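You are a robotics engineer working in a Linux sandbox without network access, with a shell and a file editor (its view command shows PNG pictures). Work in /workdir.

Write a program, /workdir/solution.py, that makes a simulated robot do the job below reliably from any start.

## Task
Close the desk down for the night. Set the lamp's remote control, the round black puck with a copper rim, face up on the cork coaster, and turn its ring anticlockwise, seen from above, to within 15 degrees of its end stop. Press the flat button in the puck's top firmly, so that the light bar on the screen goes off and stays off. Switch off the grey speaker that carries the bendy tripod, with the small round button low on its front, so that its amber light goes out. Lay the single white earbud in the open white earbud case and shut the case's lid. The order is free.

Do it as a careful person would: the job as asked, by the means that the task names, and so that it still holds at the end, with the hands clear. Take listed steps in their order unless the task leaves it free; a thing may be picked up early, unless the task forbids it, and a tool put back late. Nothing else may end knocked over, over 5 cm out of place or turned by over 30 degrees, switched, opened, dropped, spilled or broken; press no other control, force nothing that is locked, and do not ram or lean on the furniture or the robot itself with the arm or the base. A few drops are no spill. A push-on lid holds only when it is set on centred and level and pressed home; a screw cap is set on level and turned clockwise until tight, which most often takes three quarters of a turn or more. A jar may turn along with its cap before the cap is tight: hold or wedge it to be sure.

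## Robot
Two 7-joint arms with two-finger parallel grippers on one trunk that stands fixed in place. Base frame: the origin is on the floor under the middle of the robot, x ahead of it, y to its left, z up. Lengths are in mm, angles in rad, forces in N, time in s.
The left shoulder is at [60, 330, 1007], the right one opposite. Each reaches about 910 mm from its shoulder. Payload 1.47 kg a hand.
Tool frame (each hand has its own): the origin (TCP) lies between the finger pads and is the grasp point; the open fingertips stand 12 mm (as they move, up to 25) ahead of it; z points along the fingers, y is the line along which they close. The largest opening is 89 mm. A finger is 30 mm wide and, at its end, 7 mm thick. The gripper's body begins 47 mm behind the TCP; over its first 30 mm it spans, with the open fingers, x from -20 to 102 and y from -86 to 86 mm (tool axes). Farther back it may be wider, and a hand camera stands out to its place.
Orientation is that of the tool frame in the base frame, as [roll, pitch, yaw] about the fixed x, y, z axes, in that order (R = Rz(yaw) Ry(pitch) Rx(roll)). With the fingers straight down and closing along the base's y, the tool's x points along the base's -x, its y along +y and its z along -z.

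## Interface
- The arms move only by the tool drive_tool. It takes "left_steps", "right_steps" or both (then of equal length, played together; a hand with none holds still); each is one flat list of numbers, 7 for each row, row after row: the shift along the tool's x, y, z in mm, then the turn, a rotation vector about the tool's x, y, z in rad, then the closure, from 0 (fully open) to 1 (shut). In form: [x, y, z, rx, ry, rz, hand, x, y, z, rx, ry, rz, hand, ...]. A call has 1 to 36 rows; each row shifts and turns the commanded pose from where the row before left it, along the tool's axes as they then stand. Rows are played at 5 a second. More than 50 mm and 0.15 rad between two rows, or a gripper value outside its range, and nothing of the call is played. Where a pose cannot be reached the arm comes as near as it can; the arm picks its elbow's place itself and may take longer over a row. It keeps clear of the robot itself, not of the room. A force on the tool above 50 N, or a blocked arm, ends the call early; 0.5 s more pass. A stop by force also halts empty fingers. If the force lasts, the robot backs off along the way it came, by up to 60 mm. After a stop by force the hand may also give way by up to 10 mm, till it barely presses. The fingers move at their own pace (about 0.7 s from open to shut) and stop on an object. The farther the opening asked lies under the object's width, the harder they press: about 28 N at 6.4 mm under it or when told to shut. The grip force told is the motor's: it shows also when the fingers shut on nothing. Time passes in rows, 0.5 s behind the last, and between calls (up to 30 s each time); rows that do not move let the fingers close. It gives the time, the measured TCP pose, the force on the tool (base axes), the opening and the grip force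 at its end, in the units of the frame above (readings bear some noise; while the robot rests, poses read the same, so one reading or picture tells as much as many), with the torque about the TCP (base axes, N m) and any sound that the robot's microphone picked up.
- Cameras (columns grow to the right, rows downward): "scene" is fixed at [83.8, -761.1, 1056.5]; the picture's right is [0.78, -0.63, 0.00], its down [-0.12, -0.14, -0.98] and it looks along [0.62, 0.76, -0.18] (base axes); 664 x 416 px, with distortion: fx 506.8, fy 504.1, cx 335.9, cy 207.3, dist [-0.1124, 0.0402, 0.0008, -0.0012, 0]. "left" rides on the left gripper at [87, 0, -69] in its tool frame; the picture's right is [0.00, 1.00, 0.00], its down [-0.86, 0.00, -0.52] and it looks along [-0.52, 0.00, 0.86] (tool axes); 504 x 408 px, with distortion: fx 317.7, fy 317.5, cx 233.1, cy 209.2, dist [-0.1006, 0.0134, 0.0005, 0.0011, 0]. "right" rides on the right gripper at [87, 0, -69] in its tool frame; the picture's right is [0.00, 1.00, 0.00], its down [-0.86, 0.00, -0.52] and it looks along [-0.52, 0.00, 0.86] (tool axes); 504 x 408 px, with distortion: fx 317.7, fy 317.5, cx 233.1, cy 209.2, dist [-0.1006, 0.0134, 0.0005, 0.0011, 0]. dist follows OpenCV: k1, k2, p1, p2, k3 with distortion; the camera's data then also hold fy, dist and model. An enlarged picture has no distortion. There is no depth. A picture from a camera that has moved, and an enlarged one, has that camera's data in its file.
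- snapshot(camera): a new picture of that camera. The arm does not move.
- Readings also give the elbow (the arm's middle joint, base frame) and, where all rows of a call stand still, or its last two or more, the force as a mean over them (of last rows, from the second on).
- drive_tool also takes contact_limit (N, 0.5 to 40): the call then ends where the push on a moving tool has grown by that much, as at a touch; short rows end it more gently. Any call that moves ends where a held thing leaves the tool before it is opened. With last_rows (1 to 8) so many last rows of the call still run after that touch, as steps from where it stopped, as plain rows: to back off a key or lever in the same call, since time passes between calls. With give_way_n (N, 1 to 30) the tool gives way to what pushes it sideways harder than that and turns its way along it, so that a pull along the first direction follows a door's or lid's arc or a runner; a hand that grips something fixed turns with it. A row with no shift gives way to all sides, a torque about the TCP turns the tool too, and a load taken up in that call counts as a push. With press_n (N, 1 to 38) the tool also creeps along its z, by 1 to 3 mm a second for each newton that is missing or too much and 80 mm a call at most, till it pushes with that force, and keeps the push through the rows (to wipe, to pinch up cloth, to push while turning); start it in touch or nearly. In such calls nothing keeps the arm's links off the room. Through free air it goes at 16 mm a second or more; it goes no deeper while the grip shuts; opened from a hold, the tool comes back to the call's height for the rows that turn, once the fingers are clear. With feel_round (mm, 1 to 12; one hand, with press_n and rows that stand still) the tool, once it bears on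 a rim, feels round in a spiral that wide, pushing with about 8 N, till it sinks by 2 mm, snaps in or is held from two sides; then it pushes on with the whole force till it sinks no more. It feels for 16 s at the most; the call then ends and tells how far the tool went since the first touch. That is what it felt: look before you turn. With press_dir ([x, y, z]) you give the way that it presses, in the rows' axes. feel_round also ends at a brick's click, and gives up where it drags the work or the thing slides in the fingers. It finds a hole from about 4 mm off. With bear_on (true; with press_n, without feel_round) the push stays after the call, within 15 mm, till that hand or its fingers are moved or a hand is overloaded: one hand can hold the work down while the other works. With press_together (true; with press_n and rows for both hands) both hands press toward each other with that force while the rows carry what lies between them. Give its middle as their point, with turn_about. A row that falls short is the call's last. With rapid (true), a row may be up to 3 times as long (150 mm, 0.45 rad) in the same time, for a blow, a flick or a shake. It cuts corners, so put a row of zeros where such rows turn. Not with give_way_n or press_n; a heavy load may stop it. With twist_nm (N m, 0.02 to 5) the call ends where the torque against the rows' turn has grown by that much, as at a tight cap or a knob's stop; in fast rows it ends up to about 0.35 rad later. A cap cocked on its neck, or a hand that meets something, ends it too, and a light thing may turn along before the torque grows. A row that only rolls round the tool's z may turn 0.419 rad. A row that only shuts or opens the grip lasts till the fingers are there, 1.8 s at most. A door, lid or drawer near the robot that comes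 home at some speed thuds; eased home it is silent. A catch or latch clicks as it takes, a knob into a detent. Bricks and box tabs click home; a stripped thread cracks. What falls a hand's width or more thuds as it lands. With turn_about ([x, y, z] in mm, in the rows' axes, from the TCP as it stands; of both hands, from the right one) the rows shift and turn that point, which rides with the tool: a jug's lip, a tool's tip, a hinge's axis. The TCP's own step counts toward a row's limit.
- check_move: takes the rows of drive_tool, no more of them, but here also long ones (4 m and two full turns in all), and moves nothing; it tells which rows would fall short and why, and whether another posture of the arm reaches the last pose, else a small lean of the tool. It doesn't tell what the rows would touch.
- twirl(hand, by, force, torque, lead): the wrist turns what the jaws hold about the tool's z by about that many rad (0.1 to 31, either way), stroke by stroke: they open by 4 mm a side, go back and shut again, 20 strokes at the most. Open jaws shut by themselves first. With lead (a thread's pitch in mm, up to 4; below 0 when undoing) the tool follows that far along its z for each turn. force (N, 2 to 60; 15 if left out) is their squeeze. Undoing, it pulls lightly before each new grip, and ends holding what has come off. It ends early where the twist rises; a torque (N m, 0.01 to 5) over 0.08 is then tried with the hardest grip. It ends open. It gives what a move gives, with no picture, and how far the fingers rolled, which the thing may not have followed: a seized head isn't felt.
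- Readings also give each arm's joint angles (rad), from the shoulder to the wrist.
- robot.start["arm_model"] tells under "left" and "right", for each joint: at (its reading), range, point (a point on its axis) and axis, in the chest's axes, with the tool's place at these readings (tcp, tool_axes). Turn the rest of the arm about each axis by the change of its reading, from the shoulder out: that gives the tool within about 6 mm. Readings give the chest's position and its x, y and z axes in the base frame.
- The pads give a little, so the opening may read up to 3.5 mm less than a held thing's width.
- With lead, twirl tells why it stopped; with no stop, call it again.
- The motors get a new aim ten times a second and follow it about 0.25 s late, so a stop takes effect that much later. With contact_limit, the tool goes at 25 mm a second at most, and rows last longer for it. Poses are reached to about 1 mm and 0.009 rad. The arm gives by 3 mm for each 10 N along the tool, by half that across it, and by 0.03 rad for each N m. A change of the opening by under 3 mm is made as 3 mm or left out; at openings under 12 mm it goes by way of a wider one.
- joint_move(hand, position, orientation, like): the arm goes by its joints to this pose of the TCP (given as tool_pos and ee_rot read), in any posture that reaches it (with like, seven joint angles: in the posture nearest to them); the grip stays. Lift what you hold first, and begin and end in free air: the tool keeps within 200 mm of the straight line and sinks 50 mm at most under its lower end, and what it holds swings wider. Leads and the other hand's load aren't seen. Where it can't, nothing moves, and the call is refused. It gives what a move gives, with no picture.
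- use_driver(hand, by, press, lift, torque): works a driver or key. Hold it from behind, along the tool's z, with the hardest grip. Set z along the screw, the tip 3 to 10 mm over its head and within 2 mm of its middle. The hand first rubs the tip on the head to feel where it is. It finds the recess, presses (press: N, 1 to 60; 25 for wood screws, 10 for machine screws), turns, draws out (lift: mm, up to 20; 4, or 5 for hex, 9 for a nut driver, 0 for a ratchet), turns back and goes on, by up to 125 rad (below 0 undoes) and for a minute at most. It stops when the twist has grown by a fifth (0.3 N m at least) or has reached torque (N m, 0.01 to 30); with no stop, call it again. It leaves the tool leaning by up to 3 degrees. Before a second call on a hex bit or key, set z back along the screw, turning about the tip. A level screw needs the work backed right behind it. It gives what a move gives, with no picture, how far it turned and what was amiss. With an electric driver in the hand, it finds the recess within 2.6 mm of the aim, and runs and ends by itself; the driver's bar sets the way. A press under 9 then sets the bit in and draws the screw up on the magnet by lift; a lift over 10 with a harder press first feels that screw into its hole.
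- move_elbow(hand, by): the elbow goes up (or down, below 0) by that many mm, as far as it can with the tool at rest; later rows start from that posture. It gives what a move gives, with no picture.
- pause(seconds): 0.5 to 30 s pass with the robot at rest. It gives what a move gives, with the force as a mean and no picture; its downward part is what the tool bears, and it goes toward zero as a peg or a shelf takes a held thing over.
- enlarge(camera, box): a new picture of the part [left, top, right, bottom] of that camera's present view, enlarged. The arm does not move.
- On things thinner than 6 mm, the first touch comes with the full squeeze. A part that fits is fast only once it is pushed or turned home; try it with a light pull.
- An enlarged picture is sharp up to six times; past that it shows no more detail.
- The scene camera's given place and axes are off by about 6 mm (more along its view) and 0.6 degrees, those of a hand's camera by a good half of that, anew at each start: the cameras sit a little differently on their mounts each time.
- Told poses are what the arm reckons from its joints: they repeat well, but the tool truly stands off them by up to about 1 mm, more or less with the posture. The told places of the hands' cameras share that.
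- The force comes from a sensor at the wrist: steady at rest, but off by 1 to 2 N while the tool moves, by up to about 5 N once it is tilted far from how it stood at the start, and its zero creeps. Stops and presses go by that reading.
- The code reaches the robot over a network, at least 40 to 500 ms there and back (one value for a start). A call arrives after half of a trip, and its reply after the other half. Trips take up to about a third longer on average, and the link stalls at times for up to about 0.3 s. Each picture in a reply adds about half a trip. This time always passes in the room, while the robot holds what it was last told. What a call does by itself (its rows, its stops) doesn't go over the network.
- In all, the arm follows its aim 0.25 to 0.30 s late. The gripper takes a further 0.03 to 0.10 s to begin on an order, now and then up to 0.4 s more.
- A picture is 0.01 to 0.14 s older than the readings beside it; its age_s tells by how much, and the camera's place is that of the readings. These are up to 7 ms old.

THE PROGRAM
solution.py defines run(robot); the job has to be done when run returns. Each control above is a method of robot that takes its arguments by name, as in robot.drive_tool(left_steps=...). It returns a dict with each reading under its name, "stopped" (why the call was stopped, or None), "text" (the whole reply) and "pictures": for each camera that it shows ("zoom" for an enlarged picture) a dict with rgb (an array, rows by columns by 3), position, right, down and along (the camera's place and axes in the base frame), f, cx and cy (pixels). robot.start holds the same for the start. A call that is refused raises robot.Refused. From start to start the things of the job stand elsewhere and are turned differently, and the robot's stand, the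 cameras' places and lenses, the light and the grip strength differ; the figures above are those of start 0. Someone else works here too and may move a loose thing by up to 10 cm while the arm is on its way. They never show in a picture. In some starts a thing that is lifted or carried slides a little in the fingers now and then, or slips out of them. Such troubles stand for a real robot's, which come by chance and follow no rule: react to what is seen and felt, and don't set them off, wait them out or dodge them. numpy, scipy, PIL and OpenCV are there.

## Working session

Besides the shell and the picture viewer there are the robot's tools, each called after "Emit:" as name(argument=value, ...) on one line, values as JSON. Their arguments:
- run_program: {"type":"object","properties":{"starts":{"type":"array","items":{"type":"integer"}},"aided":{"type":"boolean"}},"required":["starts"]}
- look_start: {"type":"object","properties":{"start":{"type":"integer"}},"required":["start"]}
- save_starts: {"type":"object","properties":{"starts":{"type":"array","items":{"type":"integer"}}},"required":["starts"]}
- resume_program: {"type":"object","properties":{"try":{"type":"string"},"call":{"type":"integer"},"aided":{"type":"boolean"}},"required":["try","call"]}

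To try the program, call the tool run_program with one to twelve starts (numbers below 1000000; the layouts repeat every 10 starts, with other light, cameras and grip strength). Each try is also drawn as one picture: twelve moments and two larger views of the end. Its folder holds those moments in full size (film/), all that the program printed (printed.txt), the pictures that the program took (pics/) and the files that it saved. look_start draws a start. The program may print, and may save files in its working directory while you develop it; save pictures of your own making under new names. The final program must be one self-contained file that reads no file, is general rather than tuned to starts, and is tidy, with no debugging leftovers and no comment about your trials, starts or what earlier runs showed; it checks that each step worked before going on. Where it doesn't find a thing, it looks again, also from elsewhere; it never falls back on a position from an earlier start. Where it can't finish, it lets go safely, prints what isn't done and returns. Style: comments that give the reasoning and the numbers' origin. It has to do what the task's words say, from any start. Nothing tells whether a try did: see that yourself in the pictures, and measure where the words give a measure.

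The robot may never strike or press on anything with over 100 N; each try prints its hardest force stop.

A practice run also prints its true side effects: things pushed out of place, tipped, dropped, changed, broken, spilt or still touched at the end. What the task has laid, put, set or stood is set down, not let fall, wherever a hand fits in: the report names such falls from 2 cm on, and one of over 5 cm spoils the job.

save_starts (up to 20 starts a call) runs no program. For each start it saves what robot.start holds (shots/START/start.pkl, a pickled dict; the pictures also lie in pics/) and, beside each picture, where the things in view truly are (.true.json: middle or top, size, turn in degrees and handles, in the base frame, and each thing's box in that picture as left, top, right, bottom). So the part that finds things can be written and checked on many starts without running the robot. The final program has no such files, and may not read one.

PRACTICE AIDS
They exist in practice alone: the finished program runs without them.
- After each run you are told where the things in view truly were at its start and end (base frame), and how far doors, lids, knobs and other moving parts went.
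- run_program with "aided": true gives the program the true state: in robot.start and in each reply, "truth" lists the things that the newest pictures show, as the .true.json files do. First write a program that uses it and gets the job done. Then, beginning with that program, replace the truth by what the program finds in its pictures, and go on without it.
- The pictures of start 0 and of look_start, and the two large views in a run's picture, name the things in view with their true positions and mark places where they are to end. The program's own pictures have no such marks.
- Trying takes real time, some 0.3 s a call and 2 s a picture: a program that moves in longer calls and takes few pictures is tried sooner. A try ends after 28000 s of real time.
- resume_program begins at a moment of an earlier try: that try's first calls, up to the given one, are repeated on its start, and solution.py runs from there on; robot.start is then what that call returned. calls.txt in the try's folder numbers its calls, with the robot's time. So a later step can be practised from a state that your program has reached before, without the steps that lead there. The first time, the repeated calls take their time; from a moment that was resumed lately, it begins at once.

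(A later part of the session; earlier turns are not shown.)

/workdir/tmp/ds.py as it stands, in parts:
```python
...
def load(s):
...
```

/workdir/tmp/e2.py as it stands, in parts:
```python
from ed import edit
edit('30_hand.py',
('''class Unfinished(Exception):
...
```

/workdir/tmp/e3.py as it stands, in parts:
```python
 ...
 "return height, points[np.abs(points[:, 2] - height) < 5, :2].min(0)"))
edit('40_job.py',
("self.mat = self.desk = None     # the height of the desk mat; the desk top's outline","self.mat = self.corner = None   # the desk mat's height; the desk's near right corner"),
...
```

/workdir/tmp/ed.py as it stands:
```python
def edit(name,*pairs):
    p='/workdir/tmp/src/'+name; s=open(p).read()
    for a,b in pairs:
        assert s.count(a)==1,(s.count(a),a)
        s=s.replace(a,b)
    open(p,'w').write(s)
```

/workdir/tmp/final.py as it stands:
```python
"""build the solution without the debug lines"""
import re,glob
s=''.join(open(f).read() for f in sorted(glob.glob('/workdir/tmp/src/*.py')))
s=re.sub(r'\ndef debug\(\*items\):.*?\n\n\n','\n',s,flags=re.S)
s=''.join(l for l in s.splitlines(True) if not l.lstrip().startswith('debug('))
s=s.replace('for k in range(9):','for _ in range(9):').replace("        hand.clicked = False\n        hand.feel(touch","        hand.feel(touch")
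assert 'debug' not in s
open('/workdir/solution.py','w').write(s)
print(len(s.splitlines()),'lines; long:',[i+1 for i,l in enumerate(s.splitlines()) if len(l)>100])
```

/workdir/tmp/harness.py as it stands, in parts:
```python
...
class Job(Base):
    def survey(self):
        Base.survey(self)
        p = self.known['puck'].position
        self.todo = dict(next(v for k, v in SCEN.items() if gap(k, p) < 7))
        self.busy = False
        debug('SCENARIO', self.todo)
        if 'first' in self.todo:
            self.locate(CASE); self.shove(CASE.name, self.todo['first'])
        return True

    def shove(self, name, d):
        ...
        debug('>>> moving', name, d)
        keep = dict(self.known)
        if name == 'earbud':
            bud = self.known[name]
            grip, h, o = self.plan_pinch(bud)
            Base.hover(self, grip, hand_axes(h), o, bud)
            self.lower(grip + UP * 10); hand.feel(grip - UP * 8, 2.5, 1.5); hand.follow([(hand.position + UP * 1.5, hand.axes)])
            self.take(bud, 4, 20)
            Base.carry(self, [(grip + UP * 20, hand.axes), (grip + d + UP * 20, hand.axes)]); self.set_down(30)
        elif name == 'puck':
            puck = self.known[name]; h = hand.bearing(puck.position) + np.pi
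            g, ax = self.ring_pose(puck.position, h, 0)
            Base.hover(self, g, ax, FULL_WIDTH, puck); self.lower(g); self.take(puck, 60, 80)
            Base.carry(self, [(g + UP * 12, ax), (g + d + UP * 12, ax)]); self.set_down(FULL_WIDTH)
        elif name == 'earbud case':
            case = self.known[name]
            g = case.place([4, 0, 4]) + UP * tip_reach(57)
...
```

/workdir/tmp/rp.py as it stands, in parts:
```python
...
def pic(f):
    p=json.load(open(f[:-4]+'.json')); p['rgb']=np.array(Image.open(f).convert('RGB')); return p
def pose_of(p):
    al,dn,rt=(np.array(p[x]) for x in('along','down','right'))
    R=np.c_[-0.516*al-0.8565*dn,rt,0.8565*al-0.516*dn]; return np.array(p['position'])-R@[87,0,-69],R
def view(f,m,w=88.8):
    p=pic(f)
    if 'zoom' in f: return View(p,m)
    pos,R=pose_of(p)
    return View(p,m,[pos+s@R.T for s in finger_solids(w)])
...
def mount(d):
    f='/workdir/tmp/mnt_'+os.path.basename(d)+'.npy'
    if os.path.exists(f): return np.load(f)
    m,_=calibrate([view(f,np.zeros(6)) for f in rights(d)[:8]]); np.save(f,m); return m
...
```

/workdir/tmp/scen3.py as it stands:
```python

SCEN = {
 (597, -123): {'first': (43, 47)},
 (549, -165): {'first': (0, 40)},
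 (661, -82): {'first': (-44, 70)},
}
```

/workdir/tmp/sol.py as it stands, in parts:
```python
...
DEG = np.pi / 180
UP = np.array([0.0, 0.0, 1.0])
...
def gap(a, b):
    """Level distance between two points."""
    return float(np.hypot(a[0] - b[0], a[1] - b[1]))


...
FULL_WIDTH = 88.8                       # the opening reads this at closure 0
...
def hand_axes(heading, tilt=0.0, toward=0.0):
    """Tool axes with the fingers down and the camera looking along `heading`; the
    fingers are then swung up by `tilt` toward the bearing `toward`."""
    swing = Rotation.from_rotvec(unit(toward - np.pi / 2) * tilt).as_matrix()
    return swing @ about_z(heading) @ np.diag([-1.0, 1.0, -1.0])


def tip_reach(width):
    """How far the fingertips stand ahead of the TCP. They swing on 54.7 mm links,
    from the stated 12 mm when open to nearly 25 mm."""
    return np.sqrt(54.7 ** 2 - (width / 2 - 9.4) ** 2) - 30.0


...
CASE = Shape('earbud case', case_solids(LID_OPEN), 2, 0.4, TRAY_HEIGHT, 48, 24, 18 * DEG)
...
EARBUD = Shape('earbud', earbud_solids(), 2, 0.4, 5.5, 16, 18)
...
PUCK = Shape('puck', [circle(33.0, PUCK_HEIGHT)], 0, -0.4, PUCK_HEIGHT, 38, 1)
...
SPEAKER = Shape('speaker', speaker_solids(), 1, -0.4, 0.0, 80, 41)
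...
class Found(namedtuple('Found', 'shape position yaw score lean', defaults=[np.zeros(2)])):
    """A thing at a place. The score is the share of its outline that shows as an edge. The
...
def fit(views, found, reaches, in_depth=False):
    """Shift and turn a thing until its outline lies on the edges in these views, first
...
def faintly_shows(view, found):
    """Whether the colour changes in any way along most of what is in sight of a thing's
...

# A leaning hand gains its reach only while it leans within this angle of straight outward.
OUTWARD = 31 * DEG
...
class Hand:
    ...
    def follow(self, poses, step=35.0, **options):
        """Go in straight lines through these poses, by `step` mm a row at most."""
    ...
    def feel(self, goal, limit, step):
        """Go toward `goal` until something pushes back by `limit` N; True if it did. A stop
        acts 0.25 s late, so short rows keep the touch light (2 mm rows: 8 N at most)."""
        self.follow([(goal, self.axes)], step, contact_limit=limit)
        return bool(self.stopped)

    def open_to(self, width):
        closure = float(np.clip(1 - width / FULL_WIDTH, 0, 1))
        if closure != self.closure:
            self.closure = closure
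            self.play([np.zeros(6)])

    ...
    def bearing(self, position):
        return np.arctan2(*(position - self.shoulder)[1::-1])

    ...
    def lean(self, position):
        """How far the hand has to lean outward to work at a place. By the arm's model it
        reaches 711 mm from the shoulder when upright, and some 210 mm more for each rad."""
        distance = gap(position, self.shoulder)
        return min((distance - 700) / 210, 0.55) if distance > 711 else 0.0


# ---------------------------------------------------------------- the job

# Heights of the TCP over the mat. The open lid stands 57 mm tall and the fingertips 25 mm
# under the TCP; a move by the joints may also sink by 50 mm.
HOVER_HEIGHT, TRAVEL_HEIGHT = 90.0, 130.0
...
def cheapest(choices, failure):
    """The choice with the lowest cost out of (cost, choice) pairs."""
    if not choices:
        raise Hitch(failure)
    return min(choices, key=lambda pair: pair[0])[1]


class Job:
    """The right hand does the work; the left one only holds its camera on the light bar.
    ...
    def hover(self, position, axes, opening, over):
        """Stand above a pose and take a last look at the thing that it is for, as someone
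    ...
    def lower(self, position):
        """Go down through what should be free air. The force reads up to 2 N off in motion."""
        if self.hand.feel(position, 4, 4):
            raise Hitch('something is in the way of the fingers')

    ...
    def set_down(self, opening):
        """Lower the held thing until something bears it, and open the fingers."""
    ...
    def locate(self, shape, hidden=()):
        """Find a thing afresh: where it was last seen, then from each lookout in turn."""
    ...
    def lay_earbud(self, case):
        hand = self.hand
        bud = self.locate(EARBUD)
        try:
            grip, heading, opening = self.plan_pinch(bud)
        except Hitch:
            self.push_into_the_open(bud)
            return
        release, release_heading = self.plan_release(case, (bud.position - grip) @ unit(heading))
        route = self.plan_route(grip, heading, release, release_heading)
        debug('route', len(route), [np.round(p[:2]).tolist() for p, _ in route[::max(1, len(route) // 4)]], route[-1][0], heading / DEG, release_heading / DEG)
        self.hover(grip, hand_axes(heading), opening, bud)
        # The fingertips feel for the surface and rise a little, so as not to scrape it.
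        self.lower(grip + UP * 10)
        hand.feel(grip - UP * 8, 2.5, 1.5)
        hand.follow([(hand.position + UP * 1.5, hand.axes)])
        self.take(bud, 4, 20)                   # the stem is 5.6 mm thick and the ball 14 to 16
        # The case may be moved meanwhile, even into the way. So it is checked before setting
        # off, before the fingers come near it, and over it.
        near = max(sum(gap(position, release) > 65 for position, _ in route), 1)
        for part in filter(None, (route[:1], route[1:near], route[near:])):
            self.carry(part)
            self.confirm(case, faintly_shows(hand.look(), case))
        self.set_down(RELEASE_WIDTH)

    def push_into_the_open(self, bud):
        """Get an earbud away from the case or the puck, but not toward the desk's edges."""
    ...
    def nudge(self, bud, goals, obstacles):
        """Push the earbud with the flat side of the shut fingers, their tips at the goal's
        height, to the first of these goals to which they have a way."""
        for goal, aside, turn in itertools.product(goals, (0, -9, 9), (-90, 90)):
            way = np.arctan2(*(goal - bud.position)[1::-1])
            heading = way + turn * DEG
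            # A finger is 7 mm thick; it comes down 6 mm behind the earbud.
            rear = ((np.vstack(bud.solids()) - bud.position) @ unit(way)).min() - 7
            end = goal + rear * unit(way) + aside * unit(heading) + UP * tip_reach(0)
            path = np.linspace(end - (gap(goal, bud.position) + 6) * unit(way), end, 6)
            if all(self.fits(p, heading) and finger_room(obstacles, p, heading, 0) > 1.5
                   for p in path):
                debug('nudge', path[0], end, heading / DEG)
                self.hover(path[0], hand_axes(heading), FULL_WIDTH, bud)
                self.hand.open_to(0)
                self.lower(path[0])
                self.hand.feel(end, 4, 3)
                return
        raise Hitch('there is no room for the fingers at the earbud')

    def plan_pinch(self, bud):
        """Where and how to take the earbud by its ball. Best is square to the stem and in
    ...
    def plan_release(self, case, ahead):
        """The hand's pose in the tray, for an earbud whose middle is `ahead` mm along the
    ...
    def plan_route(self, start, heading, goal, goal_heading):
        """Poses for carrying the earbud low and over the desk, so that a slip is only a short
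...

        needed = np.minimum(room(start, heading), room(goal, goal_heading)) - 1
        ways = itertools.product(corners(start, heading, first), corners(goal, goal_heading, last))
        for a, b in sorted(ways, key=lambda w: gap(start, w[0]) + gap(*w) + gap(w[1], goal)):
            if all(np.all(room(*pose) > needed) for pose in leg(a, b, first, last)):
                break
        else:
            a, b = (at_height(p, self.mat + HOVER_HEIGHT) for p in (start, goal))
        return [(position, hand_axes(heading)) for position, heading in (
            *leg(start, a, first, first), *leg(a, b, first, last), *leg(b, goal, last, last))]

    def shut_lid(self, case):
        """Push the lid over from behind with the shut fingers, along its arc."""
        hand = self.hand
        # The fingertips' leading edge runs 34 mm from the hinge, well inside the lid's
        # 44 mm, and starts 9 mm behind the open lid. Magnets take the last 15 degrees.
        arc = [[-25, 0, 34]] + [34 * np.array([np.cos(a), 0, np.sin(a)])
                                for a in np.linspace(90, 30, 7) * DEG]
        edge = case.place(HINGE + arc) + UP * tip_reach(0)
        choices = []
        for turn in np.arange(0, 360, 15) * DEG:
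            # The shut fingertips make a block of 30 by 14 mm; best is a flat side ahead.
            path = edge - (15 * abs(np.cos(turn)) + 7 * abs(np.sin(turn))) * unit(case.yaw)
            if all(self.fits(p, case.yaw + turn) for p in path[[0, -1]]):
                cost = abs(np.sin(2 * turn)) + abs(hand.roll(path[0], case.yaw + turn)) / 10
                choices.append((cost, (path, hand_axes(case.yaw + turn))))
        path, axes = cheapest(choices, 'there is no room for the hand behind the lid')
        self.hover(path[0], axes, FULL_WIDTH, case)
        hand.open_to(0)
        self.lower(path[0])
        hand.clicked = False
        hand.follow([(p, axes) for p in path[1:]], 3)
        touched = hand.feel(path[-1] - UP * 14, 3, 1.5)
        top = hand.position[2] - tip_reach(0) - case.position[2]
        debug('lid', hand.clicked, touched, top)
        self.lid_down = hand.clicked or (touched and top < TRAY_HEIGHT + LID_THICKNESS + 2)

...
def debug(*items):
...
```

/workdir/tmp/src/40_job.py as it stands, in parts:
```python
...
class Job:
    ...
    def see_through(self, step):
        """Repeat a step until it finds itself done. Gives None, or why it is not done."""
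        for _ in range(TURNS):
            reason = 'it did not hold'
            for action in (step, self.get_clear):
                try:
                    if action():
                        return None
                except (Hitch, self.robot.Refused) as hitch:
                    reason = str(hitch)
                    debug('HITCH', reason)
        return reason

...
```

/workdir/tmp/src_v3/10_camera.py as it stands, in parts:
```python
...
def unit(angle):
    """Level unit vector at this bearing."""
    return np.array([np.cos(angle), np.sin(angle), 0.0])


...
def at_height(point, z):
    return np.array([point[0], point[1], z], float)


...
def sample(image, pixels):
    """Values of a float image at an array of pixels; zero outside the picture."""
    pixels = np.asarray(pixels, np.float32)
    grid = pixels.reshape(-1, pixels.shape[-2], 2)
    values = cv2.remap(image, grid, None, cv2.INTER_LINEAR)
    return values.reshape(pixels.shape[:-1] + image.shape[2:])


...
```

```bash
cd /workdir/tmp && cat > t26.py <<'E'
from rp import *
import collections
sol.debug=lambda *a:None
ks=np.array([json.load(open(f))['dist'][:2] for f in glob.glob('../runs/0[12]*/pics/000_right.json')]); print(len(ks),ks.min(0),ks.max(0))
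d='../runs/020_start69'; f=d+'/pics/101_right.png'; v=view(f,mount(d),14); pos,_=pose_of(pic(f))
rng=np.random.default_rng(0); res=collections.Counter()
for _ in range(500):
    c=Found(CASE,at_height(pos+rng.uniform(60,380)*unit(rng.uniform(0,7)),760),rng.uniform(-3,3),0)
    local=(c.position-v.position)@v.axes; inview=local[2]>0 and abs(local[0]/local[2])<1.3 and abs(local[1]/local[2])<1.2
    try: r=faintly_shows(v,c); fit([v],c,(2.5,)) if _%5==0 else None
    except Exception as e: r=type(e).__name__
    res[bool(inview),str(r)]+=1
print(res)
E
python3 t26.py
python3 - <<'E'
from ed import edit
edit('10_camera.py',('''    grid = pixels.reshape(-1, pixels.shape[-2], 2)
    values = cv2.remap(image, grid, None, cv2.INTER_LINEAR)
    return values.reshape(pixels.shape[:-1] + image.shape[2:])
''','''    shape = pixels.shape[:-1] + image.shape[2:]
    if not pixels.size:
        return np.zeros(shape)
    grid = pixels.reshape(-1, pixels.shape[-2], 2)
    return cv2.remap(image, grid, None, cv2.INTER_LINEAR).reshape(shape)
'''))
edit('40_job.py',('''                except (Hitch, self.robot.Refused) as hitch:
''','''                # The last two come of a picture that holds nothing to go by.
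                except (Hitch, self.robot.Refused, ValueError, cv2.error) as hitch:
'''))
E
sh build.sh; python3 t26.py
```

```text
56 [-0.1006  0.0134] [-0.1006  0.0134]
Counter({(False, 'True'): 154, (True, 'True'): 153, (True, 'False'): 120, (False, 'ValueError'): 73})
56 [-0.1006  0.0134] [-0.1006  0.0134]
Counter({(False, 'True'): 227, (True, 'True'): 153, (True, 'False'): 120})
```

```bash
cd /workdir/tmp && cat > t27.py <<'E'
from rp import *
import collections,pickle,time
from multiprocessing import Pool
sol.debug=lambda *a:None
class R:
    start=pickle.load(open('../shots/0/start.pkl','rb'))
    class Refused(Exception): pass
class Stop(Exception): pass
def one(seed):
    rng=np.random.default_rng(seed); j=Job(R); j.mat=763.
    off=np.array([rng.choice([0,50,100]),rng.choice([0,-50]),0.])
    j.speaker=Found(SPEAKER,np.array([770,-367,920.])+off,-17*DEG,1); j.corner=(np.array([497,-402,0])+off)[:2]
    while True:
        c=np.array([rng.uniform(520,640),rng.uniform(-375,-262),760])+off
        b=np.array([rng.uniform(525,650),rng.uniform(-215,-50),763])+off
        p=np.array([rng.uniform(537,575),rng.uniform(-175,-80),763])+off
        if gap(b,p)>58 and gap(b,c)>58: break
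    case=Found(CASE,c,rng.uniform(-np.pi,np.pi),1); bud=Found(EARBUD,b,rng.uniform(-np.pi,np.pi),1)
    j.known={CASE.name:case,PUCK.name:Found(PUCK,p,0,1),EARBUD.name:bud}
    def stop(*a): raise Stop
    j.hover=stop; out=[]
    t=time.time()
    try:
        g,h,o=j.plan_pinch(bud); out.append('pinch')
        r,rh=j.plan_release(case,(bud.position-g)@unit(h)); out.append('release')
        route=j.plan_route(g,h,r,rh); out.append('high' if max(q[2] for q,_ in route)>830 else 'low')
        if max(gap(q,j.hand.shoulder) for q,_ in route)>708: out.append('FAR')
    except Hitch as e:
        out.append(str(e))
        if len(out)==1:
            try: j.push_into_the_open(bud)
            except Stop: out.append('nudged')
            except Hitch: out.append('STUCK')
    try: j.shut_lid(case)
    except Stop: out.append('lid')
    except Hitch as e: out.append(str(e))
    return tuple(out),time.time()-t,(c-off).round(),round(case.yaw/DEG),(b-off).round(),round(bud.yaw/DEG),off
with Pool(6) as P: res=P.map(one,range(600))
for k,n in collections.Counter(r[0] for r in res).most_common(): print(n,k,[r[2:] for r in res if r[0]==k][:2] if n<100 else '')
print(max(r[1] for r in res))
E
python3 t27.py | cut -c1-330
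```

```text
505 ('pinch', 'release', 'low', 'lid') 
48 ('pinch', 'release', 'low', 'FAR', 'lid') [(array([ 608., -314.,  760.]), -168, array([642., -80., 763.]), 83, array([100., -50.,   0.])), (array([ 573., -318.,  760.]), 176, array([594., -51., 763.]), -102, array([100., -50.,   0.]))]
38 ('pinch', 'release', 'high', 'lid') [(array([ 640., -281.,  760.]), -116, array([ 530., -121.,  763.]), -121, array([100., -50.,   0.])), (array([ 530., -291.,  760.]), -169, array([628., -97., 763.]), 109, array([50.,  0.,  0.]))]
5 ('there is no room for the fingers round the earbud', 'nudged', 'lid') [(array([ 524., -294.,  760.]), -33, array([619., -89., 763.]), -32, array([  0., -50.,   0.])), (array([ 601., -364.,  760.]), -147, array([ 538., -101.,  763.]), 28, array([50.,  0.,  0.]))]
3 ('pinch', 'release', 'high', 'FAR', 'lid') [(array([ 638., -339.,  760.]), -46, array([624., -71., 763.]), -141, array([100.,   0.,   0.])), (array([ 529., -369.,  760.]), -148, array([626., -81., 763.]), -12, array([100.,   0.,   0.]))]
1 ('pinch', 'release', 'low', 'there is no room for the hand behind the lid') [(array([ 633., -368.,  760.]), 159, array([ 647., -195.,  763.]), 11, array([0., 0., 0.]))]
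1.8611533641815186
```

```bash
cd /workdir/tmp && python3 - <<'E'
from ed import edit
edit('30_hand.py',('''        return min((distance - 700) / 210, 0.55) if distance > 711 else 0.0
''','''        return min((distance - 700) / 210, 0.55) if distance > 711 else 0.0

    def reaching(self, position, heading):
        """The upright pose, leant about the fingertips if it would be out of reach."""
        axes = hand_axes(heading, self.lean(position), self.bearing(position))
        return position - tip_reach(0) * (UP + axes[:, 2]), axes
'''))
edit('40_job.py',
('''        self.hover(grip, hand_axes(heading), opening, bud)
''','''        grip, axes = hand.reaching(grip, heading)
        self.hover(grip, axes, opening, bud)
'''),
('''                self.hover(path[0], hand_axes(heading), FULL_WIDTH, bud)
                self.hand.open_to(0)
                self.lower(path[0])
                self.hand.feel(end, 4, 3)
''','''                start, axes = self.hand.reaching(path[0], heading)
                self.hover(start, axes, FULL_WIDTH, bud)
                self.hand.open_to(0)
                self.lower(start)
                self.hand.feel(start + end - path[0], 4, 3)
'''),
('''        return [(position, hand_axes(heading)) for position, heading in (
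''','''        return [hand.reaching(*pose) for pose in (
'''),
('''                choices.append((cost, (path, hand_axes(case.yaw + turn))))
        path, axes = cheapest(choices, 'there is no room for the hand behind the lid')
        self.hover(path[0], axes, FULL_WIDTH, case)
        hand.open_to(0)
        self.lower(path[0])
        hand.clicked = False
        hand.follow([(p, axes) for p in path[1:]], 3)
        touched = hand.feel(path[-1] - UP * 14, 3, 1.5)
''','''                choices.append((cost, [hand.reaching(p, case.yaw + turn) for p in path]))
        (start, axes), *push = cheapest(choices, 'there is no room for the hand behind the lid')
        self.hover(start, axes, FULL_WIDTH, case)
        hand.open_to(0)
        self.lower(start)
        hand.clicked = False
        hand.follow(push, 3)
        touched = hand.feel(push[-1][0] - UP * 14, 3, 1.5)
'''),
('''# A leaning hand''' if False else '''        debug('lid', hand.clicked, touched, top)''','''        debug('lid', hand.clicked, touched, top, hand.lean(start))'''))
s=open('harness.py').read()
s=s.replace("(grip + d + UP * 20, hand.axes)]); self.set_down(30)","hand.reaching(grip + d + UP * 20, h + self.todo.get('spin', 0))]); self.set_down(30)")
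s=s.replace("""        if 'first' in self.todo:
            self.locate(CASE); self.shove(CASE.name, self.todo['first'])
""","""        for shape, d in self.todo.get('first', ()):
            self.locate(shape); self.shove(shape.name, d)
""")
open('harness.py','w').write(s)
open('scen4.py','w').write('''

SCEN = {
 (637, -160): {'first': [(CASE, (42, 18)), (EARBUD, (40, 60))]},
 (661, -82): {'first': [(EARBUD, (130, 45))], 'spin': 1.0},
 (647, -81): {'first': [(CASE, (62, 15)), (EARBUD, (120, 15))]},
}
''')
E
sh build.sh; python3 t27.py | cut -c1-100; cd ..; cat tmp/sol.py tmp/harness.py tmp/scen4.py > solution.py
```

```text
505 ('pinch', 'release', 'low', 'lid') 
48 ('pinch', 'release', 'low', 'FAR', 'lid') [(array([ 608., -314.,  760.]), -168, array([642., -80.
38 ('pinch', 'release', 'high', 'lid') [(array([ 640., -281.,  760.]), -116, array([ 530., -121.,  7
5 ('there is no room for the fingers round the earbud', 'nudged', 'lid') [(array([ 524., -294.,  760
3 ('pinch', 'release', 'high', 'FAR', 'lid') [(array([ 638., -339.,  760.]), -46, array([624., -71.,
1 ('pinch', 'release', 'low', 'there is no room for the hand behind the lid') [(array([ 633., -368.,
1.8552770614624023
```

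Emit:
run_program(starts=[84,82,81])

```text
start 84: the program ran to its end; ended at 251 s after 195 calls; force stops 0; side effects: none; picture: runs/023_start84/film.png
truly, at the start (base frame, mm): lamp controller middle [637.0, -160.0, 771.0], turned 93.0 degrees; coaster middle [670.0, -30.0, 766.0], turned -90.0 degrees; brightness ring middle [637.0, -160.0, 787.0], turned to 150.0 degrees (shut 0.0, open 180.0); lamp button middle [637.0, -160.0, 794.0], slid to -0.0 (shut 0.0, open 2.0); bench speaker power button middle [871.0, -418.0, 920.0], slid to -0.0 (shut 0.0, open 2.0); earbud middle [732.0, -262.0, 768.0], turned 61.0 degrees; earbud case middle [696.0, -407.0, 767.0], turned -113.0 degrees; earbud case lid middle [726.0, -420.0, 795.0], turned to 100.0 degrees (shut 0.0, open 105.0)
truly, at the end (base frame, mm): lamp controller middle [671.0, -31.0, 777.0], turned 97.0 degrees; coaster middle [670.0, -30.0, 766.0], turned -90.0 degrees; brightness ring middle [671.0, -31.0, 793.0], turned to 0.0 degrees (shut 0.0, open 180.0); lamp button middle [671.0, -31.0, 800.0], slid to -0.0 (shut 0.0, open 2.0); bench speaker power button middle [870.0, -417.0, 920.0], slid to -0.0 (shut 0.0, open 2.0); earbud middle [739.0, -392.0, 769.0], turned 67.0 degrees; earbud case middle [738.0, -391.0, 767.0], turned -113.0 degrees; earbud case lid middle [768.0, -404.0, 795.0], turned to 100.4 degrees (shut 0.0, open 105.0); floss pick middle [689.0, 460.0, 764.0], turned 146.0 degrees; paper towel middle [640.0, 127.0, 768.0], its own corners [[570.0, 82.0, 760.0], [590.0, 68.0, 784.0], [688.0, 58.0, 768.0], [669.0, 55.0, 763.0]], 53% lying open; ctrl key middle [741.0, 233.0, 774.0], slid to -0.0 (shut 0.0, open 1.0); fn key middle [746.0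, 208.0, 774.0], slid to -0.0 (shut 0.0, open 1.0); floss pick middle [706.0, 492.0, 764.0], turned 148.0 degrees; shift key middle [762.0, 230.0, 775.0], slid to -0.0 (shut 0.0, open 1.0); alt key middle [750.0, 185.0, 774.0], slid to -0.0 (shut 0.0, open 1.0); caps key middle [781.0, 238.0, 776.0], slid to -0.0 (shut 0.0, open 1.0)
truly, parts that move: brightness ring turns from 0 (shut) to 180 (open) degrees: 150 at the start, -0 to 150.5 on the way, 0 at the end; lamp button slides from 0 (shut) to 2 (open) mm: -0 at the start, -0 to 2 on the way, -0 at the end; bench speaker power button slides from 0 (shut) to 2 (open) mm: -0 at the start, -0 to 0.8 on the way, -0 at the end; earbud case lid turns from 0 (shut) to 105 (open) degrees: 100 at the start, 100 to 100.4 on the way, 100.4 at the end; ctrl key slides from 0 (shut) to 1 (open) mm: -0 at the start, -0 to -0 on the way, -0 at the end; fn key slides from 0 (shut) to 1 (open) mm: -0 at the start, -0 to -0 on the way, -0 at the end; shift key slides from 0 (shut) to 1 (open) mm: -0 at the start, -0 to -0 on the way, -0 at the end; alt key slides from 0 (shut) to 1 (open) mm: -0 at the start, -0 to -0 on the way, -0 at the end
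Not done: the earbud in its shut case (there is no room for the hand behind the lid).

start 82: the program ran to its end; ended at 264 s after 175 calls; force stops 0; side effects: none; picture: runs/023_start82/film.png
truly, at the start (base frame, mm): lamp controller middle [661.0, -82.0, 771.0], turned -180.0 degrees; coaster middle [670.0, 20.0, 766.0], turned -90.0 degrees; brightness ring middle [661.0, -82.0, 787.0], turned to 150.0 degrees (shut 0.0, open 180.0); lamp button middle [661.0, -82.0, 794.0], slid to -0.0 (shut 0.0, open 2.0); bench speaker power button middle [871.0, -368.0, 920.0], slid to -0.0 (shut 0.0, open 2.0); earbud middle [637.0, -194.0, 768.0], turned -6.0 degrees; earbud case middle [712.0, -351.0, 767.0], turned 152.0 degrees; earbud case lid middle [697.0, -380.0, 795.0], turned to 100.0 degrees (shut 0.0, open 105.0); charging cable middle [650.0, -393.0, 713.0]; paper towel middle [640.0, 177.0, 768.0], its own corners [[570.0, 132.0, 760.0], [590.0, 118.0, 784.0], [688.0, 108.0, 768.0], [669.0, 105.0, 763.0]], 53% lying open
truly, at the end (base frame, mm): lamp controller middle [671.0, 21.0, 777.0], turned -174.0 degrees; coaster middle [670.0, 19.0, 766.0], turned -89.0 degrees; brightness ring middle [671.0, 21.0, 793.0], turned to 0.0 degrees (shut 0.0, open 180.0); lamp button middle [671.0, 21.0, 800.0], slid to -0.0 (shut 0.0, open 2.0); bench speaker power button middle [870.0, -367.0, 919.0], slid to -0.0 (shut 0.0, open 2.0); earbud case middle [713.0, -350.0, 767.0], turned 152.0 degrees; earbud case lid middle [713.0, -350.0, 780.0], turned to -0.0 degrees (shut 0.0, open 105.0); paper towel middle [640.0, 177.0, 768.0], its own corners [[570.0, 132.0, 760.0], [590.0, 118.0, 784.0], [688.0, 108.0, 768.0], [669.0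, 105.0, 763.0]], 53% lying open; ctrl key middle [741.0, 283.0, 774.0], slid to -0.0 (shut 0.0, open 1.0); fn key middle [746.0, 258.0, 774.0], slid to -0.0 (shut 0.0, open 1.0); shift key middle [762.0, 280.0, 775.0], slid to -0.0 (shut 0.0, open 1.0); alt key middle [750.0, 235.0, 774.0], slid to -0.0 (shut 0.0, open 1.0); z key middle [768.0, 250.0, 775.0], slid to -0.0 (shut 0.0, open 1.0); caps key middle [781.0, 288.0, 776.0], slid to -0.0 (shut 0.0, open 1.0); x key middle [771.0, 232.0, 775.0], slid to -0.0 (shut 0.0, open 1.0); a key middle [786.0, 263.0, 776.0], slid to -0.0 (shut 0.0, open 1.0)
truly, parts that move: brightness ring turns from 0 (shut) to 180 (open) degrees: 150 at the start, -0 to 150.1 on the way, 0 at the end; lamp button slides from 0 (shut) to 2 (open) mm: -0 at the start, -0 to 2 on the way, -0 at the end; bench speaker power button slides from 0 (shut) to 2 (open) mm: -0 at the start, -0 to 0.9 on the way, -0 at the end; earbud case lid turns from 0 (shut) to 105 (open) degrees: 100 at the start, -0 to 100.1 on the way, -0 at the end; fn key slides from 0 (shut) to 1 (open) mm: -0 at the start, -0 to -0 on the way, -0 at the end; alt key slides from 0 (shut) to 1 (open) mm: -0 at the start, -0 to -0 on the way, -0 at the end; z key slides from 0 (shut) to 1 (open) mm: -0 at the start, -0 to -0 on the way, -0 at the end; x key slides from 0 (shut) to 1 (open) mm: -0 at the start, -0 to -0 on the way, -0 at the end
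The desk is closed down.

start 81: the program ran to its end; ended at 255 s after 196 calls; force stops 0; side effects: earbud case was pushed out of place; picture: runs/023_start81/film.png
truly, at the start (base frame, mm): lamp controller middle [647.0, -81.0, 771.0], turned 1.0 degrees; coaster middle [670.0, 20.0, 766.0], turned -90.0 degrees; brightness ring middle [647.0, -81.0, 787.0], turned to 150.0 degrees (shut 0.0, open 180.0); lamp button middle [647.0, -81.0, 794.0], slid to -0.0 (shut 0.0, open 2.0); bench speaker power button middle [871.0, -368.0, 920.0], slid to -0.0 (shut 0.0, open 2.0); earbud middle [646.0, -176.0, 768.0], turned -89.0 degrees; earbud case middle [690.0, -373.0, 767.0], turned -131.0 degrees; earbud case lid middle [715.0, -394.0, 795.0], turned to 100.0 degrees (shut 0.0, open 105.0); paper towel middle [640.0, 177.0, 768.0], its own corners [[570.0, 132.0, 760.0], [590.0, 118.0, 784.0], [688.0, 108.0, 768.0], [669.0, 105.0, 763.0]], 53% lying open
truly, at the end (base frame, mm): lamp controller middle [672.0, 20.0, 777.0], turned 6.0 degrees; coaster middle [671.0, 20.0, 766.0], turned -89.0 degrees; brightness ring middle [672.0, 20.0, 793.0], turned to 0.0 degrees (shut 0.0, open 180.0); lamp button middle [672.0, 20.0, 800.0], slid to -0.0 (shut 0.0, open 2.0); bench speaker power button middle [870.0, -367.0, 919.0], slid to -0.0 (shut 0.0, open 2.0); earbud middle [754.0, -361.0, 769.0], turned 46.0 degrees; earbud case middle [752.0, -359.0, 767.0], turned -131.0 degrees; earbud case lid middle [777.0, -380.0, 795.0], turned to 100.5 degrees (shut 0.0, open 105.0); paper towel middle [640.0, 177.0, 768.0], its own corners [[570.0, 132.0, 760.0], [590.0, 118.0, 784.0], [688.0, 108.0, 768.0], [669.0, 105.0, 763.0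]], 53% lying open; ctrl key middle [741.0, 283.0, 774.0], slid to -0.0 (shut 0.0, open 1.0); fn key middle [746.0, 258.0, 774.0], slid to -0.0 (shut 0.0, open 1.0); shift key middle [762.0, 280.0, 775.0], slid to -0.0 (shut 0.0, open 1.0); alt key middle [750.0, 235.0, 774.0], slid to -0.0 (shut 0.0, open 1.0); floss pick middle [689.0, 510.0, 764.0], turned 146.0 degrees; z key middle [768.0, 250.0, 775.0], slid to -0.0 (shut 0.0, open 1.0); caps key middle [781.0, 288.0, 776.0], slid to -0.0 (shut 0.0, open 1.0)
truly, parts that move: brightness ring turns from 0 (shut) to 180 (open) degrees: 150 at the start, -0 to 150.2 on the way, 0 at the end; lamp button slides from 0 (shut) to 2 (open) mm: -0 at the start, -0 to 2 on the way, -0 at the end; bench speaker power button slides from 0 (shut) to 2 (open) mm: -0 at the start, -0 to 1.3 on the way, -0 at the end; earbud case lid turns from 0 (shut) to 105 (open) degrees: 100 at the start, 100 to 100.5 on the way, 100.5 at the end; ctrl key slides from 0 (shut) to 1 (open) mm: -0 at the start, -0 to -0 on the way, -0 at the end; fn key slides from 0 (shut) to 1 (open) mm: -0 at the start, -0 to -0 on the way, -0 at the end; shift key slides from 0 (shut) to 1 (open) mm: -0 at the start, -0 to -0 on the way, -0 at the end; alt key slides from 0 (shut) to 1 (open) mm: -0 at the start, -0 to -0 on the way, -0 at the end
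Not done: the earbud in its shut case (there is no room for the hand behind the lid).
```

```bash
cd /workdir && python3 tmp/final.py && wc -l solution.py tmp/src/*.py && ls runs | tail -30
```

```text
1270 lines; long: []
  1270 solution.py
    18 tmp/src/00_head.py
   179 tmp/src/10_camera.py
   216 tmp/src/20_vision.py
    77 tmp/src/25_readings.py
   171 tmp/src/30_hand.py
    23 tmp/src/35_const.py
   614 tmp/src/40_job.py
  2568 total
016_start999998
017_start1014
018_start42
018_start43
018_start46
018_start49
019_start52
019_start53
019_start56
019_start59
020_start62
020_start63
020_start66
020_start69
021_start10059
021_start170
021_start2281
021_start33392
021_start404
021_start55503
021_start6615
021_start777726
021_start8837
021_start99948
022_start72
022_start73
022_start79
023_start81
023_start82
023_start84
```

```bash
cd /workdir && cat tmp/src/35_const.py tmp/src/30_hand.py
```

```text
# ---------------------------------------------------------------- the job

# Heights of the TCP over the mat. The open lid stands 57 mm tall and the fingertips 25 mm
# under the TCP; a move by the joints may also sink by 50 mm.
HOVER_HEIGHT, TRAVEL_HEIGHT = 90.0, 130.0
# Scores of an outline. In a close-up a thing scores about 0.9 and clutter hardly over a half;
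# from afar the two lie closer, so there a likely match is only a lead for a closer look.
LIKELY, SURE = 0.55, 0.72
# Openings: 3 mm clear on either side of the earbud's ball; across the speaker's corner.
RELEASE_WIDTH, BRACE_WIDTH = 20.0, 38.0
# A step takes one or two turns of acting and one of checking; the rest is for mishaps.
TURNS = 9

# The camera looks 31 degrees off the fingers, so at this tilt it looks straight down.
LOOK_DOWN = hand_axes(np.pi, 31 * DEG)
# Poses to look from, in the free air at shoulder height before the robot.
LAMP_LOOKOUT = (np.array([520.0, 330.0, 960.0]), hand_axes(270 * DEG, 85 * DEG))
SPEAKER_LOOKOUTS = [(np.array([x, y, 1030.0]), hand_axes(np.pi, tilt * DEG))
                    for x, y, tilt in ((520, -300, 72), (480, -400, 80), (480, -200, 80))]
DESK_LOOKOUTS = [(np.array([x, y, 1020.0]), hand_axes(np.pi, 38 * DEG))
                 for x, y in ((500, -330), (500, -60), (580, -200), (540, 60))]


# ---------------------------------------------------------------- the hands

# A leaning hand gains its reach only while it leans within this angle of straight outward.
OUTWARD = 31 * DEG


class Hitch(Exception):
    """Something did not go as planned; the message tells what."""


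class Hand:
    """One arm with its gripper and camera. Poses are (TCP position, tool axes)."""

    def __init__(self, robot, side):
        self.robot, self.side = robot, side
        self.told = dict(robot.start)
        self.joints = {k: np.array(v, float) for k, v in robot.start['arm_model'][side].items()}
        self.chest = np.array(robot.start['chest position'], float)
        self.chest_axes = np.array(robot.start['chest axes'], float).T
        self.shoulder = self.chest + self.chest_axes @ self.joints['point'][0]
        self.mount = np.zeros(6)
        self.closure = 0.0
        self.stopped = None
        self.clicked = False

    @property
    def position(self):
        return np.array(self.told[self.side + '_tool_pos'], float)

    @property
    def axes(self):
        return Rotation.from_euler('xyz', self.told[self.side + '_ee_rot']).as_matrix()

    @property
    def width(self):
        return self.told[self.side + '_width']

    @property
    def holding(self):
        return self.closure == 1.0 and self.width > 4

    def note(self, reply):
        self.told.update(reply)
        self.stopped = reply['stopped']
        self.clicked |= 'click' in str(reply.get('heard'))
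        return reply

    # -- seeing

    def look(self, hidden=()):
        picture = self.note(self.robot.snapshot(camera=self.side))['pictures'][self.side]
        fingers = [self.position + s @ self.axes.T for s in finger_solids(self.width)]
        return View(picture, self.mount, fingers + list(hidden))

    def look_closer(self, view, point, radius):
        """An enlarged picture of what lies within `radius` of a point in the present view."""
        size = np.array(view.rgb.shape[1::-1])
        half = np.minimum(radius * view.scale(point) / size[1], 0.5) * size
        middle = np.clip(view.project(point), half, size - half)
        box = [int(v) for v in np.r_[middle - half, middle + half]]
        picture = self.robot.enlarge(camera=self.side, box=box)['pictures']['zoom']
        return View(picture, self.mount, view.hidden)

    # -- moving

    def play(self, rows, **options):
        """Play rows of shift and turn, until one call is stopped."""
        for first in range(0, len(rows), 36):
            steps = [float(v) for row in rows[first:first + 36] for v in (*row, self.closure)]
            self.note(self.robot.drive_tool(**{self.side + '_steps': steps}, **options))
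            if self.stopped:
                break

    def follow(self, poses, step=35.0, **options):
        """Go in straight lines through these poses, by `step` mm a row at most."""
        rows, (position, axes) = [], (self.position, self.axes)
        for goal, goal_axes in poses:
            turn = Rotation.from_matrix(axes.T @ goal_axes).as_rotvec()
            distance, angle = np.linalg.norm(goal - position), np.linalg.norm(turn)
            count = int(max(distance / step, angle / 0.13)) + 1     # a row may turn 0.15 rad
            for k in range(count):
                now = axes @ Rotation.from_rotvec(turn * k / count).as_matrix()
                rows.append(np.r_[now.T @ (goal - position), turn] / count)
            position, axes = goal, goal_axes
        self.play(rows, **options)

    def is_at(self, position, axes, tolerance):
        turn = Rotation.from_matrix(self.axes.T @ axes).magnitude()
        return np.linalg.norm(self.position - position) < tolerance and turn < tolerance * 0.015

    def move(self, position, axes=None, step=35.0):
        """Go straight to a pose. Rows count from the commanded pose, which a push leaves
        off the true one, so what remains is made up in a second go."""
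        axes = self.axes if axes is None else axes
        for _ in range(3):
            if self.is_at(position, axes, 1.3):
                return
            self.follow([(position, axes)], step)
            if self.stopped:
                raise Hitch(f'the arm was stopped: {self.stopped}')
        if not self.is_at(position, axes, 4.0):
            raise Hitch('a place is out of reach')

    def feel(self, goal, limit, step):
        """Go toward `goal` until something pushes back by `limit` N; True if it did. A stop
        acts 0.25 s late, so short rows keep the touch light (2 mm rows: 8 N at most)."""
        self.follow([(goal, self.axes)], step, contact_limit=limit)
        return bool(self.stopped)

    def open_to(self, width):
        closure = float(np.clip(1 - width / FULL_WIDTH, 0, 1))
        if closure != self.closure:
            self.closure = closure
            self.play([np.zeros(6)])

    def forward(self, angles):
        """The tool pose at these joint angles."""
        joints, turn, shift = self.joints, np.eye(3), np.zeros(3)
        turns = Rotation.from_rotvec(joints['axis'] * (angles - joints['at'])[:, None]).as_matrix()
        for point, own in zip(joints['point'], turns):
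            shift = shift + turn @ (point - own @ point)
            turn = turn @ own
        return (self.chest + self.chest_axes @ (turn @ joints['tcp'] + shift),
                self.chest_axes @ turn @ joints['tool_axes'].T)

    def bearing(self, position):
        return np.arctan2(*(position - self.shoulder)[1::-1])

    def posture(self, position, axes):
        """Joint angles for a pose, with the elbow up, untwisted and away from the limits."""
        low, high = self.joints['range'].T

        def cost(q):
            reached, reached_axes = self.forward(q)
            turn = Rotation.from_matrix(reached_axes.T @ axes).as_rotvec()
            cramped = np.maximum(0, np.maximum(q - high, low - q) + 0.4)
            return np.r_[(reached - position) / 2, 200 * turn, q[2], 0.3 * q[4], 3 * cramped]

        swing = self.bearing(position) * np.sign(self.joints['axis'][0][2])
        return min((least_squares(cost, [swing, 0.4, 0, 1.6, 0, 0.8, roll], bounds=(low, high))
                    for roll in (-2, 0, 2)), key=lambda r: r.cost).x

    def swing(self, position, axes):
        """Change to a pose by the joints, which leaves the arm in a known, roomy posture.
        The tool's way is not straight, so both ends have to be in free air."""
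        try:
            self.note(self.robot.joint_move(
                hand=self.side, position=position.tolist(),
                orientation=Rotation.from_matrix(axes).as_euler('xyz').tolist(),
                like=self.posture(position, axes).tolist()))
        except self.robot.Refused:
            self.move(position, axes)
        if self.stopped:
            raise Hitch(f'the arm was stopped: {self.stopped}')

    def roll(self, position, heading):
        """The wrist's roll for an upright hand: zero with the camera on the far side."""
        return wrap(heading - self.bearing(position) - np.pi)

    def lean(self, position):
        """How far the hand has to lean outward to work at a place. By the arm's model it
        reaches 711 mm from the shoulder when upright, and some 210 mm more for each rad."""
        distance = gap(position, self.shoulder)
        return min((distance - 700) / 210, 0.55) if distance > 711 else 0.0

    def reaching(self, position, heading):
        """The upright pose, leant about the fingertips if it would be out of reach."""
        axes = hand_axes(heading, self.lean(position), self.bearing(position))
        return position - tip_reach(0) * (UP + axes[:, 2]), axes
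```

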